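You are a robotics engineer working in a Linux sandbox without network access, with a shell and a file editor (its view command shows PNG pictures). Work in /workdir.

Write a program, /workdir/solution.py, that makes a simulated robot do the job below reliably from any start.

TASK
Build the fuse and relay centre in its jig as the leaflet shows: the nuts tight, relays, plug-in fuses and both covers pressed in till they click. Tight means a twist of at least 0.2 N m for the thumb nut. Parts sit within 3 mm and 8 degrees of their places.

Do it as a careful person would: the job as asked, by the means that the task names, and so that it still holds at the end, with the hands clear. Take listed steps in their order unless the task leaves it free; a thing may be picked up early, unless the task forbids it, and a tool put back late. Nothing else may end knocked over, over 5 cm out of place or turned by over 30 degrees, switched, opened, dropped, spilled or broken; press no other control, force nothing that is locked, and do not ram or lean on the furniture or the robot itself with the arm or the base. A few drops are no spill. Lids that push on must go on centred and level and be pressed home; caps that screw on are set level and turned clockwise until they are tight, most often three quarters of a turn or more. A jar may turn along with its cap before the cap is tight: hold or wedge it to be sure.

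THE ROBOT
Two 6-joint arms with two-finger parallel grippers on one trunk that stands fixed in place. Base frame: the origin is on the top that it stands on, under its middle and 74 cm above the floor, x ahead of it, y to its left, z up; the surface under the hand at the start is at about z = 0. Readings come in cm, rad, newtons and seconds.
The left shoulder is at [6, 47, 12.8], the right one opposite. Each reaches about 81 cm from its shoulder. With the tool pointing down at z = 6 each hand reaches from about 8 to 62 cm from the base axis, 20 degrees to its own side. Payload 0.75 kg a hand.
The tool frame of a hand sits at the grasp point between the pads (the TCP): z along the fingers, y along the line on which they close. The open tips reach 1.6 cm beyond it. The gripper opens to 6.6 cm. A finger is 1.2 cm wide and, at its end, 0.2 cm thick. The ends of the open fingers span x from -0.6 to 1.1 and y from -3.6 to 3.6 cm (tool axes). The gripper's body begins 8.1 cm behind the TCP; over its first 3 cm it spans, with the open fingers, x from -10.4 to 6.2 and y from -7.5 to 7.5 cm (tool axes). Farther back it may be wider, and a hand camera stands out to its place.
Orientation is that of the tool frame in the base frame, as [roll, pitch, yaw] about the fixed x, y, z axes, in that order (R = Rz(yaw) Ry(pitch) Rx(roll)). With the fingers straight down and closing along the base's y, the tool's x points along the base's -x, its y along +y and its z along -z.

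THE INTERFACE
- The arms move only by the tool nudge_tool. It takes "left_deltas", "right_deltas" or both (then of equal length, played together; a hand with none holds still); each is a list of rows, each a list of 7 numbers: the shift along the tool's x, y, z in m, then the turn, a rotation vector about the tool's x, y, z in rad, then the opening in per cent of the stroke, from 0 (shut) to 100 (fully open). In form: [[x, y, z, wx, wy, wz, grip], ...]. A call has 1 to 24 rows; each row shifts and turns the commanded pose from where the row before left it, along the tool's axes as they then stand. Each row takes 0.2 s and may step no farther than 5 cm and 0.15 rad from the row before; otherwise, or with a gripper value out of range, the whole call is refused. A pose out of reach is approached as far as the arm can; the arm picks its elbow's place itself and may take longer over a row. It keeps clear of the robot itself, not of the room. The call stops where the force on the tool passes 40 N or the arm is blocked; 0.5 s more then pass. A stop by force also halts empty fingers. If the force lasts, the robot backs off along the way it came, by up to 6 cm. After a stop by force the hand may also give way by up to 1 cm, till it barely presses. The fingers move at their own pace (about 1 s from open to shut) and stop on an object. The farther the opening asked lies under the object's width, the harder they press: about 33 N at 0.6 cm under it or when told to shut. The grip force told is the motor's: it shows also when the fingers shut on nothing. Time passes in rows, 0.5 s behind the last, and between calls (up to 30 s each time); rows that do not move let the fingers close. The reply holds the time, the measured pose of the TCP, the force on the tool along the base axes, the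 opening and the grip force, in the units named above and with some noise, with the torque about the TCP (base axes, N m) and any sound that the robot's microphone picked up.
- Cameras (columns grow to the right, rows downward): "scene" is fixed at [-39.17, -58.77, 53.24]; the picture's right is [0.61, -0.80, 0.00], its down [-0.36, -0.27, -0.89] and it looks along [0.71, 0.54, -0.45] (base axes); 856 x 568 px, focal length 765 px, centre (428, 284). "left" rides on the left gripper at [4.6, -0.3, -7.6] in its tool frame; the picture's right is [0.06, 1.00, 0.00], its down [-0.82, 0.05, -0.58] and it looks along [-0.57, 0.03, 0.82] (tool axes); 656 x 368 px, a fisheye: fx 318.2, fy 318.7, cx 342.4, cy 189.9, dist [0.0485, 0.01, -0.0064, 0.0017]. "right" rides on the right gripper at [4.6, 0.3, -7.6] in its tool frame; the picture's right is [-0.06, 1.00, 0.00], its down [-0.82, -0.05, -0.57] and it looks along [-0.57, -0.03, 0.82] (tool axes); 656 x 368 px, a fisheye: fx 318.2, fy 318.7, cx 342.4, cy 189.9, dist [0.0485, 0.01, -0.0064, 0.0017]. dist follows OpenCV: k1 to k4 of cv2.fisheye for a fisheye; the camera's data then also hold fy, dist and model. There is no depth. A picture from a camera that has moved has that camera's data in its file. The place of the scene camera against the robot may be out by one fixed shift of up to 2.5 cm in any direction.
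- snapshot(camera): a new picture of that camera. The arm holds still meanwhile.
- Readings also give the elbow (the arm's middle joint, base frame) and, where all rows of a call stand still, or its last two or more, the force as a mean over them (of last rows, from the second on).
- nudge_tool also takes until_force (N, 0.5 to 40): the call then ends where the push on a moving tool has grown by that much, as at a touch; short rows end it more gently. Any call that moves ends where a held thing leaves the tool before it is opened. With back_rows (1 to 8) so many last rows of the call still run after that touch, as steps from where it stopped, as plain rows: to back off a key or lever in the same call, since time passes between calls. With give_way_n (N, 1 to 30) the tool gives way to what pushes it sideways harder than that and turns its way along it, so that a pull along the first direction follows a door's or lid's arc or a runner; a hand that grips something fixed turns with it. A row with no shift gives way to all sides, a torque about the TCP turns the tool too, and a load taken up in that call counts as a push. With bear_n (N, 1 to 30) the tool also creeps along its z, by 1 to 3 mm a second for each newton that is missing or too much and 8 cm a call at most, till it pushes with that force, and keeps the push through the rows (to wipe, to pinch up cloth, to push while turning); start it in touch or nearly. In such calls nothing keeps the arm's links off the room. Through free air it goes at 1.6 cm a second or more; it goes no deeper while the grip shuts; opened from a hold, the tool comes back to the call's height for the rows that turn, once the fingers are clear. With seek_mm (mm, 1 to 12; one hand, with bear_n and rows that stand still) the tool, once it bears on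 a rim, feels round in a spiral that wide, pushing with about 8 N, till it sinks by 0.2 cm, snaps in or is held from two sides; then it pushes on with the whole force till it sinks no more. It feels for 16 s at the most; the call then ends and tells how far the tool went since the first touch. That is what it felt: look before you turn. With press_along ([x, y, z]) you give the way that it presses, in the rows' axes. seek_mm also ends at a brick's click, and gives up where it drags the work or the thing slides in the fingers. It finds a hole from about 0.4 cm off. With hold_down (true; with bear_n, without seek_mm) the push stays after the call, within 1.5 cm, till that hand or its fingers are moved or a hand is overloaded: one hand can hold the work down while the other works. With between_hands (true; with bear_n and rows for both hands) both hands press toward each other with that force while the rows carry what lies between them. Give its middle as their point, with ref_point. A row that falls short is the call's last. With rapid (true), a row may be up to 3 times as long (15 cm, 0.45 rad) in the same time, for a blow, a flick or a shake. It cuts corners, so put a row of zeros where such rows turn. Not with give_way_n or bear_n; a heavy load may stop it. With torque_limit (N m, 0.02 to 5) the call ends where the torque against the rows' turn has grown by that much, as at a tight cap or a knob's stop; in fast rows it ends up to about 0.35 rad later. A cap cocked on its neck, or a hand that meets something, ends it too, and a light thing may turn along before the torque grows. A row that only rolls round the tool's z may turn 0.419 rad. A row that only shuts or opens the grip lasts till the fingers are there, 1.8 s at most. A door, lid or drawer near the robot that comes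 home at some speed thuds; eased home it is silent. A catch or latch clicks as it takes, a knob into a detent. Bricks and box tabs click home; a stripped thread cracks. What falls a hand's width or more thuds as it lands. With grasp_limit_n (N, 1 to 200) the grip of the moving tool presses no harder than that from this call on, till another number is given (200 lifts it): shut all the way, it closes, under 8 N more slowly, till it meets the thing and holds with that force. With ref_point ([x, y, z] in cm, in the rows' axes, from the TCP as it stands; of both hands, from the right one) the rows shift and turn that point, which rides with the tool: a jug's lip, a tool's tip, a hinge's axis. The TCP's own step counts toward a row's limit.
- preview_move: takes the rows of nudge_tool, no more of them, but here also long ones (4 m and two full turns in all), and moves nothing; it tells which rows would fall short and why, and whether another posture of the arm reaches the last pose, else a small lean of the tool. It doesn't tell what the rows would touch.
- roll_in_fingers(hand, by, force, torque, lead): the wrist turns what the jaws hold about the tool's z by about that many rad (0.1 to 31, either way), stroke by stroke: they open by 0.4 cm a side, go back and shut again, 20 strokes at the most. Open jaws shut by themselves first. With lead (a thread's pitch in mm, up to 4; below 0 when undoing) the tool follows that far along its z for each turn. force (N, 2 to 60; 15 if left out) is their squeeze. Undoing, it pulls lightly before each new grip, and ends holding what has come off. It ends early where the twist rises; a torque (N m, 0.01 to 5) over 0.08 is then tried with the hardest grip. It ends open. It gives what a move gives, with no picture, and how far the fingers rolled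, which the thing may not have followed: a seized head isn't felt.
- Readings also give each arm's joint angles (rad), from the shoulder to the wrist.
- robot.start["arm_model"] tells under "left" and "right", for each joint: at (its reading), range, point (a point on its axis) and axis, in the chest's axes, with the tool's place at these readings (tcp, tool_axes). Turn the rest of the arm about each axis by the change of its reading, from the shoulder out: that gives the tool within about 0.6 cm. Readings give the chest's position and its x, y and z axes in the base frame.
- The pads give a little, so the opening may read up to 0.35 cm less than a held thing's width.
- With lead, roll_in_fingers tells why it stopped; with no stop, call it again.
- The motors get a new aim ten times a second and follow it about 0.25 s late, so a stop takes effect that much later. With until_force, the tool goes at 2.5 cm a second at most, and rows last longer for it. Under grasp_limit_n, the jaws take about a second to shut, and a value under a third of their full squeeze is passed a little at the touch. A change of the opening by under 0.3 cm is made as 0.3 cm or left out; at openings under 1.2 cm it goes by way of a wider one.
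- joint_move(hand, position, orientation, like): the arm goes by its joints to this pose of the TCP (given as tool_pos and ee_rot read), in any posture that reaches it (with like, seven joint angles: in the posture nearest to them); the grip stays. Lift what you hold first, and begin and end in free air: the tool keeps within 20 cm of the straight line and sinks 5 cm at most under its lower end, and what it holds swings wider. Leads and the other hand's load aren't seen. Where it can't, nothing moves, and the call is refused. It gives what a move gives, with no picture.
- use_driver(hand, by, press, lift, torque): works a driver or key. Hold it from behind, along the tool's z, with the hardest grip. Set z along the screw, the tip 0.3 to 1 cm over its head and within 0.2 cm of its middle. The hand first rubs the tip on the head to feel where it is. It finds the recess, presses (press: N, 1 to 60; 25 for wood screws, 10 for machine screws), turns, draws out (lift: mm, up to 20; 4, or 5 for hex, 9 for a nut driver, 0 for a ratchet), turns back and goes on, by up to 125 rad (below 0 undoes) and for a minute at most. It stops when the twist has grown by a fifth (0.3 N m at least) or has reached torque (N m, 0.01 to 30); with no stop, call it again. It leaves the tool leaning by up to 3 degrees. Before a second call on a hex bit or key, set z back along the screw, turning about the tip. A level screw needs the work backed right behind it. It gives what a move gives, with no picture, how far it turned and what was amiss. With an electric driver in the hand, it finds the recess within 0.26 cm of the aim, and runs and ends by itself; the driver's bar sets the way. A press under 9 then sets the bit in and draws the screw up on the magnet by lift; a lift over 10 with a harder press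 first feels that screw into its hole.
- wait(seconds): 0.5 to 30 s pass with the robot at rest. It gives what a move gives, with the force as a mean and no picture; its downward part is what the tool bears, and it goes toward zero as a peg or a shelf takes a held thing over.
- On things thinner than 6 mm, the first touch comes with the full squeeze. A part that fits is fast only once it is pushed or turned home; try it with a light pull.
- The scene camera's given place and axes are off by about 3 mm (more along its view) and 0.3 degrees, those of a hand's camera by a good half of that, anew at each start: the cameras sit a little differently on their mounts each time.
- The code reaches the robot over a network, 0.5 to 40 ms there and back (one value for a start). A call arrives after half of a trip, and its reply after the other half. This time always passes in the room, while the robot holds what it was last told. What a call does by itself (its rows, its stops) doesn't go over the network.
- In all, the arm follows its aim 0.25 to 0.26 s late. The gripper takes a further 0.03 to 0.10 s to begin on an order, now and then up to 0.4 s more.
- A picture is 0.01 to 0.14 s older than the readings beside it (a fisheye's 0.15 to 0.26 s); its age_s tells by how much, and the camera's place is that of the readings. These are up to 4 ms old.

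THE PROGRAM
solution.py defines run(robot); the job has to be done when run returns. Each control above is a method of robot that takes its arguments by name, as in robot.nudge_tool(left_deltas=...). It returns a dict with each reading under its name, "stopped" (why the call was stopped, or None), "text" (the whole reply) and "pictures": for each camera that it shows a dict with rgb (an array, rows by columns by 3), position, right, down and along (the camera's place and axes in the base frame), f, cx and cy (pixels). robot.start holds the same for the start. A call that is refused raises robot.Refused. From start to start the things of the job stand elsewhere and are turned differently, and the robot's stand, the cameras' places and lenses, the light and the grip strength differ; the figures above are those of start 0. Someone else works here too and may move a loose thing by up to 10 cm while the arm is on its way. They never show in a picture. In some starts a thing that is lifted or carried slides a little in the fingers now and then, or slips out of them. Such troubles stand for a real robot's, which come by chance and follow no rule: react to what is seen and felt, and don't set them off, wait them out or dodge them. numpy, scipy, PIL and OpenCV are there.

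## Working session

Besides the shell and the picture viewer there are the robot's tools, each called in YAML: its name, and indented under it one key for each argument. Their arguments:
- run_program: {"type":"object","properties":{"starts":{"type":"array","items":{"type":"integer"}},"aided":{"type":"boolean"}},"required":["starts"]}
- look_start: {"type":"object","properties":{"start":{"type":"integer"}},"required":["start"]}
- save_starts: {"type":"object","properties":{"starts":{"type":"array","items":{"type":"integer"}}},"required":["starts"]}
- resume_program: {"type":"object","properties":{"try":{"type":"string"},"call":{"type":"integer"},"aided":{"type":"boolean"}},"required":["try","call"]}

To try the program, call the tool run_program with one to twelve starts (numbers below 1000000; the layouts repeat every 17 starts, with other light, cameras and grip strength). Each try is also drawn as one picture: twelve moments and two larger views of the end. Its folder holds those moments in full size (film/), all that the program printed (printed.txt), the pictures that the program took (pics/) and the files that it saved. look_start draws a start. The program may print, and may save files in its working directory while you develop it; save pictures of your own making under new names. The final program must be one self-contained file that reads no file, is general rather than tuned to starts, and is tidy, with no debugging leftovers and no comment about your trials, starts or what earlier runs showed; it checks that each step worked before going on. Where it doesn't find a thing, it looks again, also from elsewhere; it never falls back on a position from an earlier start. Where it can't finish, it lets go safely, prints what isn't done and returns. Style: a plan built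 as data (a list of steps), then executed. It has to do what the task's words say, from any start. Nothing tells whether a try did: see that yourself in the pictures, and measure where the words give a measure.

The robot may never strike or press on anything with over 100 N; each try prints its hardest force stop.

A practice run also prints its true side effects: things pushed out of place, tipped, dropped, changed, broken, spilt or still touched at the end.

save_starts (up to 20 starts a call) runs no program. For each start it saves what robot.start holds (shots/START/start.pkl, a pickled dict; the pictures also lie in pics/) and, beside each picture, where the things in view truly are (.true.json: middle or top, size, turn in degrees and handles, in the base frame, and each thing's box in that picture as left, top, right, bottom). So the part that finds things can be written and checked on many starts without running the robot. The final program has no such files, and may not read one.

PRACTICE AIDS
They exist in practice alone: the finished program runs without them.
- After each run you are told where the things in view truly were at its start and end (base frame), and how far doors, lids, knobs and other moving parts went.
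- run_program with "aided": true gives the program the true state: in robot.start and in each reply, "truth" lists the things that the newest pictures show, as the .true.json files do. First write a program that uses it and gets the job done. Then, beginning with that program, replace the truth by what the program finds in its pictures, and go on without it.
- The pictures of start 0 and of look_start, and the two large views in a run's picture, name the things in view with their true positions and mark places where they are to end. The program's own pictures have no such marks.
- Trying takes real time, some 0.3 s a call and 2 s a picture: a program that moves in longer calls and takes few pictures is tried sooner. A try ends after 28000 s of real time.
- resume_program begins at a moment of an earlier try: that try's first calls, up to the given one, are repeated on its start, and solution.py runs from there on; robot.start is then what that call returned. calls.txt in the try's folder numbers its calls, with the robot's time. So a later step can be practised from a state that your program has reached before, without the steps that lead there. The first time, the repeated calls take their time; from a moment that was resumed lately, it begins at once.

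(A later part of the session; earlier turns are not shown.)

```bash
cd /workdir; ls; wc -l src/*.py
```

```text
data
dev
exp
old
pics
runs
shots
solution.py
src
start0
tmp
   166 src/10_geom.py
    99 src/20_view.py
   301 src/30_shapes.py
   103 src/40_things.py
   119 src/45_kinds.py
   223 src/50_arm.py
    93 src/60_calib.py
    54 src/62_find.py
    80 src/63_spot.py
    94 src/65_recognise.py
   110 src/70_bench.py
    51 src/72_startup.py
   166 src/74_stock.py
   213 src/75_plan.py
   293 src/80_skills.py
   172 src/90_job.py
  2337 total
```

```bash
cd /workdir; cat src/90_job.py
```

```text
# ---------------------------------------------------------------- the job

NUT_TWIST = 0.2

# One part: where it ends in the box's frame, what finishes it and how far down that takes it, how far above
# where it is let go it first meets the box, whether its fit is so snug that the way in has to be felt for,
# and how far to the left it comes down so as to pass its neighbour.
Step = namedtuple("Step", "name kind hand place finish travel entry snug aside", defaults=[False, 0.0])


def across(x, y, z):
    return shift(x, y, z) @ rot_z(math.pi / 2)


ROWS = (("far", ROW), ("near", -ROW))
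# For each column of pockets: the height of a plug's middle when it is home, and what goes into the far and the near row.
PLUGS = [(3.68, POWER_RELAY, POWER_RELAY), (3.68, MICRO_RELAY, MICRO_RELAY),
         (3.45, FUSE_20, FUSE_30), (3.45, FUSE_40, FUSE_20), (3.45, FUSE_30, FUSE_60)]
PLAN = [
    Step("busbar", BUSBAR, "left", across(0.0, STUD_COLUMNS[0], 4.82), None, 0.0, 1.6),
    *(Step(kind.name, kind, "left", across(x, 8.65, 4.7), None, 0.0, 1.36) for kind, (_, x) in zip((STRIP_150, STRIP_100), ROWS)),
    *(Step(f"thumb nut {column + 1}, {row} row", NUT, "left", across(x, y, 5.6), tighten, 0.7, 0.47)
      for column, y in enumerate(STUD_COLUMNS) for row, x in ROWS),
    *(Step(f"{kind.name}, {row} row", kind, "right", across(x, y, z), press, 0.5, 0.35, snug=True)
      for (z, *kinds), y in zip(PLUGS, POCKET_COLUMNS) for kind, (row, x) in zip(kinds, ROWS)),
    Step("stud cover", STUD_COVER, "left", shift(0.0, 8.585, LEDGE + 2.42), press, 0.12, 0.58),
    Step("socket cover", SOCKET_COVER, "right", shift(0.0, -5.535, LEDGE + 1.85), press, 0.12, 0.65, aside=-0.6),
]
NEEDED = Counter(step.kind for step in PLAN)


def locate(bench, arm, kind):
    """A loose part of a kind, seen from close by; what is not where it was is looked for nearby, then everywhere."""
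    surveys = 0
    while bench.loose(kind) or surveys < 2:
        if not bench.loose(kind):
            bench.false_spots = [] if surveys else bench.false_spots
            survey(bench, look_elsewhere(bench) if surveys else ())
            surveys += 1
            continue
        part = min(bench.loose(kind), key=lambda part: (not part.handled, not part.known, norm(part.core - arm.kin.shoulder)))
        if part.known or examine(bench, arm, part):
            return part
        bench.parts.remove(part)
        bench.false_spots.append((kind, part.core))
        search(bench, arm, kind, part.core)
    raise Trouble("it was not found")


def slide_out(bench, arm, part):
    """Slides a part that the fingers cannot get at into the open; tells whether that was done."""
    arm, things = nearest_arm(bench, part.core, arm), bench.things(part)
    for ways in [] if best_takes(bench, arm, part, things) else ways_out(bench, arm, part, things):
        planned = plan_push(bench, arm, part, ways, things)
        if planned:
            log("  push", part.kind.name, planned[1].round(1))  # DEV
            push(bench, part, *planned)
            return True
    return False


def make_room(bench, arm, part, goal):
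    """Lays aside the loose part that lies nearest to a part or to its goal."""
    others = [other for other in bench.parts if other is not part and not other.fitted]
    for other in sorted(others, key=lambda other: other.bodies.distance(np.array([part.core, goal[:3, 3]])).min())[:3]:
        if examine(bench, arm, other):
            mover, things = nearest_arm(bench, other.core, arm), bench.things(other)
            move = lay_aside(bench, mover, other.kind, best_takes(bench, mover, other, things), things)
            if move:
                pick(bench, other, move.take)
                return set_down(bench, move.put)
    raise Trouble("there is no way to take it")


def fetch(bench, step):
    """Gets a part into the hand that fits it; gives the hold by which it goes in."""
    arm, goal = bench.arms[step.hand], raised(bench.box.pose @ step.place, step.travel)
    for _ in range(6):
        part = locate(bench, arm, step.kind)
        move = plan_move(bench, part, goal, arm, bench.things(part))
        if move is None:
            if not slide_out(bench, arm, part):
                make_room(bench, arm, part, goal)
            continue
        log("  move", move.final, move.take.arm.hand, "cost %.2f" % move.cost, "tilts %.0f %.0f" % tuple(angle_between(h.tool[:3, 2], -UP) / DEG for h in move[1:3]), "width", move.take.grip.width, move.put.tool[:3, 3].round(1))  # DEV
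        pick(bench, part, move.take)
        if move.final:
            return move.put
        set_down(bench, move.put)
        part.known &= move.cost < TURNED_OVER
    raise Trouble("there is no way to take it")


def recover(bench):
    """Brings both hands into free air, empty."""
    reply = bench.robot.wait(seconds=0.5)
    for arm in bench.arms.values():
        arm.read(reply)
        if arm.held and not still_holds(arm):
            arm.held.pose, arm.held = shift(*arm.tool[:2, 3], 1.0), None
            arm.set_grip(arm.hold.opening)
        if not arm.held and arm.opening > arm.grip + 0.3:
            arm.set_grip(min(FULL_OPENING, arm.opening + 0.8))
        if arm.tool[2, 3] < 12:
            arm.rise(HOVER)
        if arm.held:
            move = lay_aside(bench, arm, arm.held.kind, {arm.hold.grip: arm.hold}, bench.things())
            if move is None:
                raise Trouble("there is no place to lay it down")
            set_down(bench, move.put)


def sits_right(bench, views, part, step, height):
    gap, angle, score = measure(bench, views, part, step)
    return score > 0.6 * part.kind.clear_score and norm(gap[:2]) < 0.35 and -0.3 < gap[2] < height + 0.3 and angle < 12 * DEG


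def check(bench, arm, part, step, height):
    """Whether a part sits in its place, at most so high; a picture that says no is checked from elsewhere."""
    arm.set_grip(FULL_OPENING)
    views = [arm.look()]
    while not sits_right(bench, views, part, step, height):
        if len(views) == 3:
            return False
        views.append(look_closely(bench, arm, part.core, 12 + 2 * part.shape.radius, views, part))
    return True


def carry_out(bench, step):
    arm, part, reason = bench.arms[step.hand], None, None
    for _ in range(14):
        try:
            if reason:
                recover(bench)
            if part is None or not part.fitted:
                put = fetch(bench, step)
                part = arm.held
                seat(bench, step, put)
            part.fitted = check(bench, arm, part, step, step.travel)
            if not part.fitted:
                raise Trouble("it does not sit in its place")
            if step.finish:
                step.finish(bench, arm, part, step)
            return part
        except (Trouble, bench.robot.Refused) as trouble:
            reason = trouble
            log("  TROUBLE", step.name, trouble)  # DEV
    raise Trouble(f"{step.name}: {reason}")


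def get_ready(bench):
    if bench.box: return  # DEV
    unfold(bench)
    survey(bench, calibrate_arms(bench))


def run(robot):
    bench, done = Bench(robot), {}
    try:
        get_ready(bench)
        for step in PLAN:
            if step.name in done or skipped(step): continue  # DEV
            checkpoint(bench, done, step)  # DEV
            done[step.name] = carry_out(bench, step)
    except (Trouble, robot.Refused) as trouble:
        log("STOPPED", trouble); print("STOPPED", trouble); done = {step.name: None for step in PLAN} | done  # DEV
        print(f"Stopped at {trouble}. Not done:", "; ".join(step.name for step in PLAN if step.name not in done))
    checkpoint(bench, done, None)  # DEV
    with contextlib.suppress(Trouble, robot.Refused):
        recover(bench)
        for arm in bench.arms.values():
            bench.park(arm)
```

```bash
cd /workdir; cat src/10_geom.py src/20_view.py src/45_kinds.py
```

```text
import contextlib
import copy
import functools
import itertools
import math
from collections import Counter, namedtuple

import cv2
import numpy as np
from scipy import ndimage, optimize
from scipy.spatial.transform import Rotation

# Lengths are in cm, angles in rad, poses are 4 x 4 matrices.
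DEG = math.pi / 180
UP = np.array([0.0, 0.0, 1.0])


# ---------------------------------------------------------------- geometry

def shift(x=0.0, y=0.0, z=0.0):
    pose = np.eye(4)
    pose[:3, 3] = x, y, z
    return pose


def _about(i, j, angle):
    pose = np.eye(4)
    pose[i, i] = pose[j, j] = math.cos(angle)
    pose[j, i] = math.sin(angle)
    pose[i, j] = -pose[j, i]
    return pose


def rot_x(angle):
    return _about(1, 2, angle)


def rot_y(angle):
    return _about(2, 0, angle)


def rot_z(angle):
    return _about(0, 1, angle)


def make_pose(rotation, position):
    pose = np.eye(4)
    pose[:3, :3] = rotation[:3, :3]
    pose[:3, 3] = position
    return pose


def inv(pose):
    return make_pose(pose[:3, :3].T, -pose[:3, :3].T @ pose[:3, 3])


def apply(pose, points):
    return np.asarray(points, float) @ pose[:3, :3].T + pose[:3, 3]


def from_twist(twist):
    """The pose that a shift (first three numbers) and a rotation vector (last three) give."""
    return make_pose(cv2.Rodrigues(np.asarray(twist[3:], float))[0], twist[:3])


def to_twist(pose):
    return np.concatenate([pose[:3, 3], Rotation.from_matrix(pose[:3, :3]).as_rotvec()])


def raised(pose, height):
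    return shift(z=height) @ pose


def unit(vector):
    vector = np.asarray(vector, float)
    return vector / (np.linalg.norm(vector, axis=-1, keepdims=True) + 1e-12)


def flat(vector):
    return np.asarray(vector) * (1.0, 1.0, 0.0)


def norm(vector):
    return float(np.linalg.norm(vector))


def wrap(angle):
    return (angle + math.pi) % (2 * math.pi) - math.pi


def heading(vector):
    return math.atan2(vector[1], vector[0])


def angle_between(a, b):
    return math.acos(float(np.clip(unit(a) @ unit(b), -1, 1)))


def tool_down(position, yaw=0.0, tilt=0.0):
    """Fingers down, the camera looking toward yaw; a positive tilt swings the fingers that way too."""
    return shift(*position) @ rot_z(yaw) @ rot_y(math.pi - tilt)


class Kinematics:
    """A six-joint arm with a spherical wrist, sized from the robot's own arm model."""

    def __init__(self, model, chest):
        points = np.array(model["point"]) + chest
        self.shoulder = points[1]
        upper = points[3] - points[1]
        self.upper = norm(upper)
        self.bend = math.atan2(norm(upper[:2]), upper[2]) - model["at"][1]
        self.bend = min(self.bend, -math.atan2(norm(upper[:2]), upper[2]) - model["at"][1], key=lambda b: abs(b - 0.2))
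        self.fore = norm(points[5] - points[3])
        self.hand = norm(np.array(model["tcp"]) + chest - points[5])
        self.mirror = 1.0 if model["axis"][0][2] > 0 else -1.0
        self.limits = np.delete(np.array(model["range"]), 2, axis=0)

    def from_reading(self, angles):
        return np.delete(np.array(angles, float), 2) * [self.mirror, 1, 1, self.mirror, 1, self.mirror]

    def to_reading(self, q):
        return np.insert(q * [self.mirror, 1, 1, self.mirror, 1, self.mirror], 2, 0.0).tolist()

    def frames(self, q):
        """The frames of the six joints, and last that of the tool."""
        waist = shift(*self.shoulder) @ rot_z(q[0])
        shoulder = waist @ rot_y(q[1])
        elbow = shoulder @ shift(self.upper * math.sin(self.bend), 0, self.upper * math.cos(self.bend)) @ rot_y(q[2])
        forearm = elbow @ shift(z=self.fore) @ rot_z(q[3])
        wrist = forearm @ rot_y(q[4])
        flange = wrist @ rot_z(q[5])
        return waist, shoulder, elbow, forearm, wrist, flange, flange @ shift(z=self.hand)

    def forward(self, q):
        return self.frames(q)[-1]

    def jacobian(self, q):
        """The tool's shift and turn in the base frame for a turn of each joint."""
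        frames = self.frames(q)
        axes = np.array([frame[:3, k] for frame, k in zip(frames, (2, 1, 1, 2, 1, 2))])
        arms = np.array([frames[-1][:3, 3] - frame[:3, 3] for frame in frames[:6]])
        return np.vstack([np.cross(axes, arms).T, axes.T])

    def inverse(self, pose, near=None):
        """The elbow-up joint angles for a pose, or None; the wrist bends down unless near tells otherwise."""
        wrist = pose[:3, 3] - self.hand * pose[:3, 2] - self.shoulder
        reach = norm(wrist)
        cosine = (reach ** 2 - self.upper ** 2 - self.fore ** 2) / (2 * self.upper * self.fore)
        if abs(cosine) > 1:
            return None
        fold = math.acos(cosine)
        waist = heading(wrist)
        lean = math.atan2(math.hypot(*wrist[:2]), wrist[2])
        lean -= math.atan2(self.fore * math.sin(fold), self.upper + self.fore * cosine)
        rest = (rot_z(waist) @ rot_y(lean + fold))[:3, :3].T @ pose[:3, :3]
        q = np.array([waist, lean - self.bend, fold + self.bend, math.atan2(rest[1, 2], rest[0, 2]),
                      math.acos(np.clip(rest[2, 2], -1, 1)), math.atan2(rest[2, 1], -rest[2, 0])])
        if near is not None:
            if abs(wrap(q[3] - near[3])) > math.pi / 2 and q[4] < 0.5:
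                q[3:] = q[3] + math.pi, -q[4], q[5] + math.pi
            q = near + wrap(q - near)
        return q

    def margin(self, q):
        return float(np.min(np.minimum(q - self.limits[:, 0], self.limits[:, 1] - q)))
# ---------------------------------------------------------------- pictures

def without_cast(rgb):
    """A picture without its colour cast, judged by its large, nearly grey parts."""
    pixels = rgb[::4, ::4].reshape(-1, 3).astype(np.float32) + 1
    level = pixels.mean(1)
    greyish = (np.ptp(pixels, axis=1) < 0.35 * level) & (level > 45) & (pixels.max(1) < 245)
    cast = np.median(pixels[greyish] / level[greyish, None], axis=0) if greyish.sum() > 200 else np.ones(3)
    return np.uint8(np.minimum(rgb / np.float32(cast) + 0.5, 255))


class View:
    """One picture with its lens; pose is the camera's place, with x right, y down and z along."""

    def __init__(self, data):
        self.image = without_cast(np.asarray(data["rgb"]))
        self.grey = np.uint8(self.image.mean(2) + 0.5)
        self.height, self.width = self.grey.shape
        self.focal = np.array([data["f"], data.get("fy", data["f"])], float)
        self.centre = np.array([data["cx"], data["cy"]], float) - 0.5
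        self.dist = np.array(data["dist"], float) if data.get("model") == "fisheye" else None
        u, _, vt = np.linalg.svd(np.array([data["right"], data["down"], data["along"]], float).T)
        self.read_pose = make_pose(u @ vt, data["position"])
        self.pose = self.read_pose.copy()
        rows, columns = np.ogrid[:self.height, :self.width]
        self.free = self.in_lens = np.uint8(np.hypot(columns - self.centre[0], rows - self.centre[1]) < 1.12 * self.focal[0])

    def _warp(self, theta):
        t2, k = theta * theta, self.dist
        return theta * (1 + t2 * (k[0] + t2 * (k[1] + t2 * (k[2] + t2 * k[3]))))

    def lens(self, points):
        """Pixels of points given in the camera's frame."""
        flat, depth = points[..., :2], points[..., 2]
        if self.dist is None:
            return flat / np.maximum(depth, 1e-3)[..., None] * self.focal + self.centre
        radius = np.sqrt(flat[..., 0] ** 2 + flat[..., 1] ** 2) + 1e-9
        return flat * (self._warp(np.arctan2(radius, depth)) / radius)[..., None] * self.focal + self.centre

    def project(self, points):
        return self.lens(apply(inv(self.pose), points))

    def rays(self, pixels):
        flat = (np.asarray(pixels, float) - self.centre) / self.focal
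        if self.dist is None:
            return unit(np.concatenate([flat, np.ones_like(flat[..., :1])], -1)) @ self.pose[:3, :3].T
        radius = np.linalg.norm(flat, axis=-1, keepdims=True) + 1e-9
        grid = np.linspace(0, 1.5, 300)
        theta = np.interp(radius, self._warp(grid), grid)
        return np.concatenate([flat / radius * np.sin(theta), np.cos(theta)], -1) @ self.pose[:3, :3].T

    def on_level(self, pixels, height):
        rays = self.rays(pixels)
        return self.pose[:3, 3] + rays * ((height - self.pose[2, 3]) / np.minimum(rays[..., 2:], -1e-3))

    def steepness(self, points):
        """The sine of the angle at which the camera looks down on points."""
        return unit(self.pose[:3, 3] - points)[..., 2]

    def inside(self, pixels, margin=2):
        return ((pixels[..., 0] > margin) & (pixels[..., 0] < self.width - 1 - margin)
                & (pixels[..., 1] > margin) & (pixels[..., 1] < self.height - 1 - margin))

    def shows(self, pixels):
        columns = np.clip(pixels[..., 0], 0, self.width - 1).astype(int)
        rows = np.clip(pixels[..., 1], 0, self.height - 1).astype(int)
        return self.inside(pixels) & (self.free[rows, columns] > 0)

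    def cover(self, solids):
        """A mask of the pixels that these solids fill."""
        mask = np.zeros((self.height, self.width), np.uint8)
        for solid in solids:
            n = solid.sides
            faces = [list(range(n)), list(range(n, 2 * n))] + [[i, (i + 1) % n, n + (i + 1) % n, n + i] for i in range(n)]
            shares = np.linspace(0, 1, 6 if n <= 6 else 2)[:-1, None]
            for face in faces:
                corners = solid.corners[face]
                ring = (corners[:, None] + (np.roll(corners, -1, 0) - corners)[:, None] * shares).reshape(-1, 3)
                cv2.fillPoly(mask, [np.int32(np.clip(self.project(ring), -3000, 3000) * 8)], 1, shift=3)
        return mask

    def unmasked(self):
        other = copy.copy(self)
        other.free = self.in_lens
        return other


def sample(image, pixels):
    """The image's values at these pixels, for an array of pixels of any shape."""
    flat = pixels.reshape(-1, 2).astype(np.float32)
    count = len(flat)
    flat = np.concatenate([flat, np.zeros((256 - count % 256, 2), np.float32)]).reshape(-1, 256, 2)
    values = cv2.remap(image, flat, None, cv2.INTER_LINEAR, borderMode=cv2.BORDER_REPLICATE)
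    return np.float32(values).reshape((-1,) + image.shape[2:])[:count].reshape(pixels.shape[:-1] + image.shape[2:])


def level_grid(x_range, y_range, height, step):
    xs, ys = np.meshgrid(np.arange(*x_range, step), np.arange(*y_range, step), indexing="ij")
    return np.stack([xs, ys, np.full_like(xs, height)], -1)
# ---------------------------------------------------------------- the loose parts

TIP = np.array([0.32, 0.0, 1.5])
UPRIGHT, ON_FACE, ON_EDGE, UPSIDE_DOWN = np.eye(4), rot_y(math.pi / 2), rot_x(math.pi / 2), rot_x(math.pi)
# Tilts of the fingers, in degrees, by which a flat part that lies upside down is turned end over end.
FROM_BELOW = (-127, -123)
QUARTER_TURNS = [rest @ rot_z(yaw) for yaw in (0.0, math.pi / 2)
                 for rest in (UPRIGHT, UPSIDE_DOWN, ON_FACE, ON_FACE.T, ON_EDGE, ON_EDGE.T)]


class Grip:
    """A way to hold a part: the tool's pose in the part's frame. Only a final grip can fit the part."""

    def __init__(self, pose, width, cost, final):
        self.pose, self.width, self.cost, self.final = pose, width, cost, final


class Kind:
    """A kind of part. Its frame is in its middle, with z up once it is fitted.

    core is the middle of what the fingers take. rests are the ways it lies, the likeliest first.
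    tumbles are the ways to hold it on the table from which it falls upright when it is let go.
    turns are the turns about z that leave it looking the same.
    """

    def __init__(self, name, paint, shape, core, rests, grips, tumbles=(), turns=2):
        self.name, self.paint, self.shape, self.rests, self.grips, self.tumbles = name, paint, shape, rests, grips, tumbles
        self.core, self.on_box = np.array([0.0, 0.0, core]), shape.against_dark()
        self.turns = [rot_z(2 * math.pi * i / turns) for i in range(turns)]
        self.faint_score, self.clear_score = (0.2, 0.3) if not shape.opaque else (0.17, 0.42) if paint == "plain" else (0.3, 0.52)
        self.points = surface_points(shape.solids, max(0.3, shape.radius / 9))

    def lying(self, rest, x, y, yaw, level=0.0):
        return shift(x, y, level - apply(rest, self.shape.corners)[:, 2].min()) @ rot_z(yaw) @ rest


def grips_around(core, sides, final_tilts, depths=(0.55, 0.4, 0.25, 0.15, 0.05, -0.05, -0.15), tilts=range(-180, 180, 15)):
    """Grips from all round, for each (yaw, width, cost) of a pair of faces, with the tips so deep past the core."""
    return [Grip(tool_down((0, 0, core), yaw, tilt * DEG) @ shift(*(depth * UP - TIP)), width, cost + 1.5 * (depths[0] - depth),
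                 tilt in final_tilts)
            for yaw, width, cost in sides for tilt in sorted({*tilts, *final_tilts}) for depth in depths]


def plug_kind(name, paint, size, body, pins, labels=()):
    top = size[2] / 2
    solids = [block(*size[:2], (top - body, top), paint)] + [Solid(pin, 0.05 - top, top - body, weight=1.3) for pin in pins]
    sides = [(0.0, size[1], 0.0), (math.pi / 2, size[0], 0.8)]
    rests = [ON_FACE, ON_EDGE, UPRIGHT, UPSIDE_DOWN]
    core = top - body / 2
    return Kind(name, paint, Shape(solids, (), labels, 0.2), core, rests, grips_around(core + 0.15, sides, (0, -15, -30, -38, -45)))


def four_pins(x, y):
    return [circle(i * x, j * y, 0.14, 10) for i in (1, -1) for j in (1, -1)]


def fuse_kind(amps, paint):
    return plug_kind(f"{amps} A fuse", paint, (0.83, 2.9, 3.4), 2.17, [rectangle(0.08, 0.8) + (0, y) for y in (0.82, -0.82)])


def strip_kind(amps, paint):
    solids, marks = [block(2.64, 1.65, 1.22, paint)], []
    arc = [(2.55 + 0.9 * math.cos(a), 0.9 * math.sin(a)) for a in np.linspace(-2.25, 2.25, 15)]
    for end in (1, -1):
        solids += [disc(end * 2.55, 0, 0.9, (-0.32, -0.18), weight=0.0), block((end * 1.31, end * 2.55), 1.4, (-0.32, -0.18), weight=0.0)]
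        for outline in (end * np.array([(1.25, -0.7)] + arc + [(1.25, 0.7)]), circle(end * 2.55, 0, 0.44)):
            marks += [(outline, -0.18, "plain", 1), (outline, -0.32, "plain", -1)]
    grips = grips_around(0.15, [(0.0, 1.62, 0.0)], (0, -15, -30)) + grips_around(0.25, [(math.pi / 2, 2.62, 1.0)], ())
    grips += grips_around(-0.2, [(0.0, 1.62, 1.0)], (), (0.3, 0.1), FROM_BELOW)
    rests, tumbles = [UPRIGHT, ON_EDGE, UPSIDE_DOWN], [rot_x(20 * DEG), rot_y(75 * DEG)]
    return Kind(f"{amps} A strip fuse", paint, Shape(solids, marks, step=0.2), 0.0, rests, grips, tumbles)


def busbar_kind():
    solids, marks = [block(1.58, 1.78, (0.36, 0.57), "copper")], []
    for end in (1, -1):
        solids += [disc(0, end * 2.6, 1.0, (-0.7, -0.49), "copper"), block(1.58, (end * 0.89, end * 2.6), (-0.7, -0.49), "copper"),
                   block(1.58, (end * 0.68, end * 0.89), (-0.7, 0.36), "copper")]
        marks += [(circle(0, end * 2.6, 0.45), -0.49, "plain", 1), (circle(0, end * 2.6, 0.45), -0.7, "plain", -1)]
    grips = grips_around(0.3, [(0.0, 1.78, 0.0)], (0, -15, -30)) + grips_around(-0.2, [(math.pi / 2, 1.58, 1.0)], (), (0.5, 0.25), FROM_BELOW)
    rests, tumbles = [UPRIGHT, ON_FACE, UPSIDE_DOWN], [rot_y(25 * DEG), rot_x(75 * DEG)]
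    return Kind("busbar", "copper", Shape(solids, marks, step=0.2), 0.0, rests, grips, tumbles)


def nut_kind():
    solids = [disc(0, 0, 1.3, (-0.1, 1.05), "red"), disc(0, 0, 0.76, (-1.02, -0.1), weight=0.7)]
    marks = [(circle(0, 0, 0.42), 1.05, "dark", 1), (circle(0, 0, 0.42), -1.02, "dark", -1)]
    grips = grips_around(0.48, [(0.0, 2.6, 0.0)], (), (0.45, 0.25)) + [Grip(tool_down((0, 0, 0.1 + TIP[2])), 2.6, 0.0, True)]
    rests = [UPRIGHT, ON_FACE, rot_y(61 * DEG), UPSIDE_DOWN]
    return Kind("thumb nut", "red", Shape(solids, marks, step=0.2), 0.48, rests, grips, turns=24)


def cover_kind(name, paint, length, height):
    solids = [block(11.05, length, (-height / 2, height / 2), "tint"), block(1.5, 4.9, (height / 2, height / 2 + 1.75), paint, 1.5)]
    grips = [grip for grip in grips_around(height / 2 + 0.9, [(math.pi / 2, 1.6, 0.0)], (0, -15, 15), (0.5, 0.25)) if grip.final]
    return Kind(name, paint, Shape(solids), height / 2 + 0.9, [UPRIGHT], grips)


BUSBAR, NUT = busbar_kind(), nut_kind()
STRIP_150, STRIP_100 = strip_kind(150, "purple"), strip_kind(100, "bright")
POWER_RELAY = plug_kind("power relay", "dark", (2.58, 2.78, 3.6), 2.52, four_pins(0.5, 0.85), [(0.0, 0.0, 1.8, 0.24, 0.62)])
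MICRO_RELAY = plug_kind("micro relay", "plain", (1.48, 2.2, 3.5), 2.43, four_pins(0.3, 0.68), [(0.0, 0.0, 1.75, 0.18, 0.5)])
FUSE_20, FUSE_30, FUSE_40, FUSE_60 = fuse_kind(20, "yellow"), fuse_kind(30, "green"), fuse_kind(40, "orange"), fuse_kind(60, "blue")
STUD_COVER, SOCKET_COVER = cover_kind("stud cover", "red", 11.05, 4.4), cover_kind("socket cover", "dark", 17.05, 3.45)
COVERS = (STUD_COVER, SOCKET_COVER)


class Part(Thing):
    """One loose or fitted part, where it was last seen; it is known while a close look at it still holds."""

    def __init__(self, kind, pose, score=0.0):
        super().__init__(kind.shape, pose)
        self.kind, self.score = kind, score
        self.known = self.handled = self.fitted = False
        self.troubles, self.lost_at = 0, None

    @property
    def core(self):
        return apply(self.pose, self.kind.core)
```

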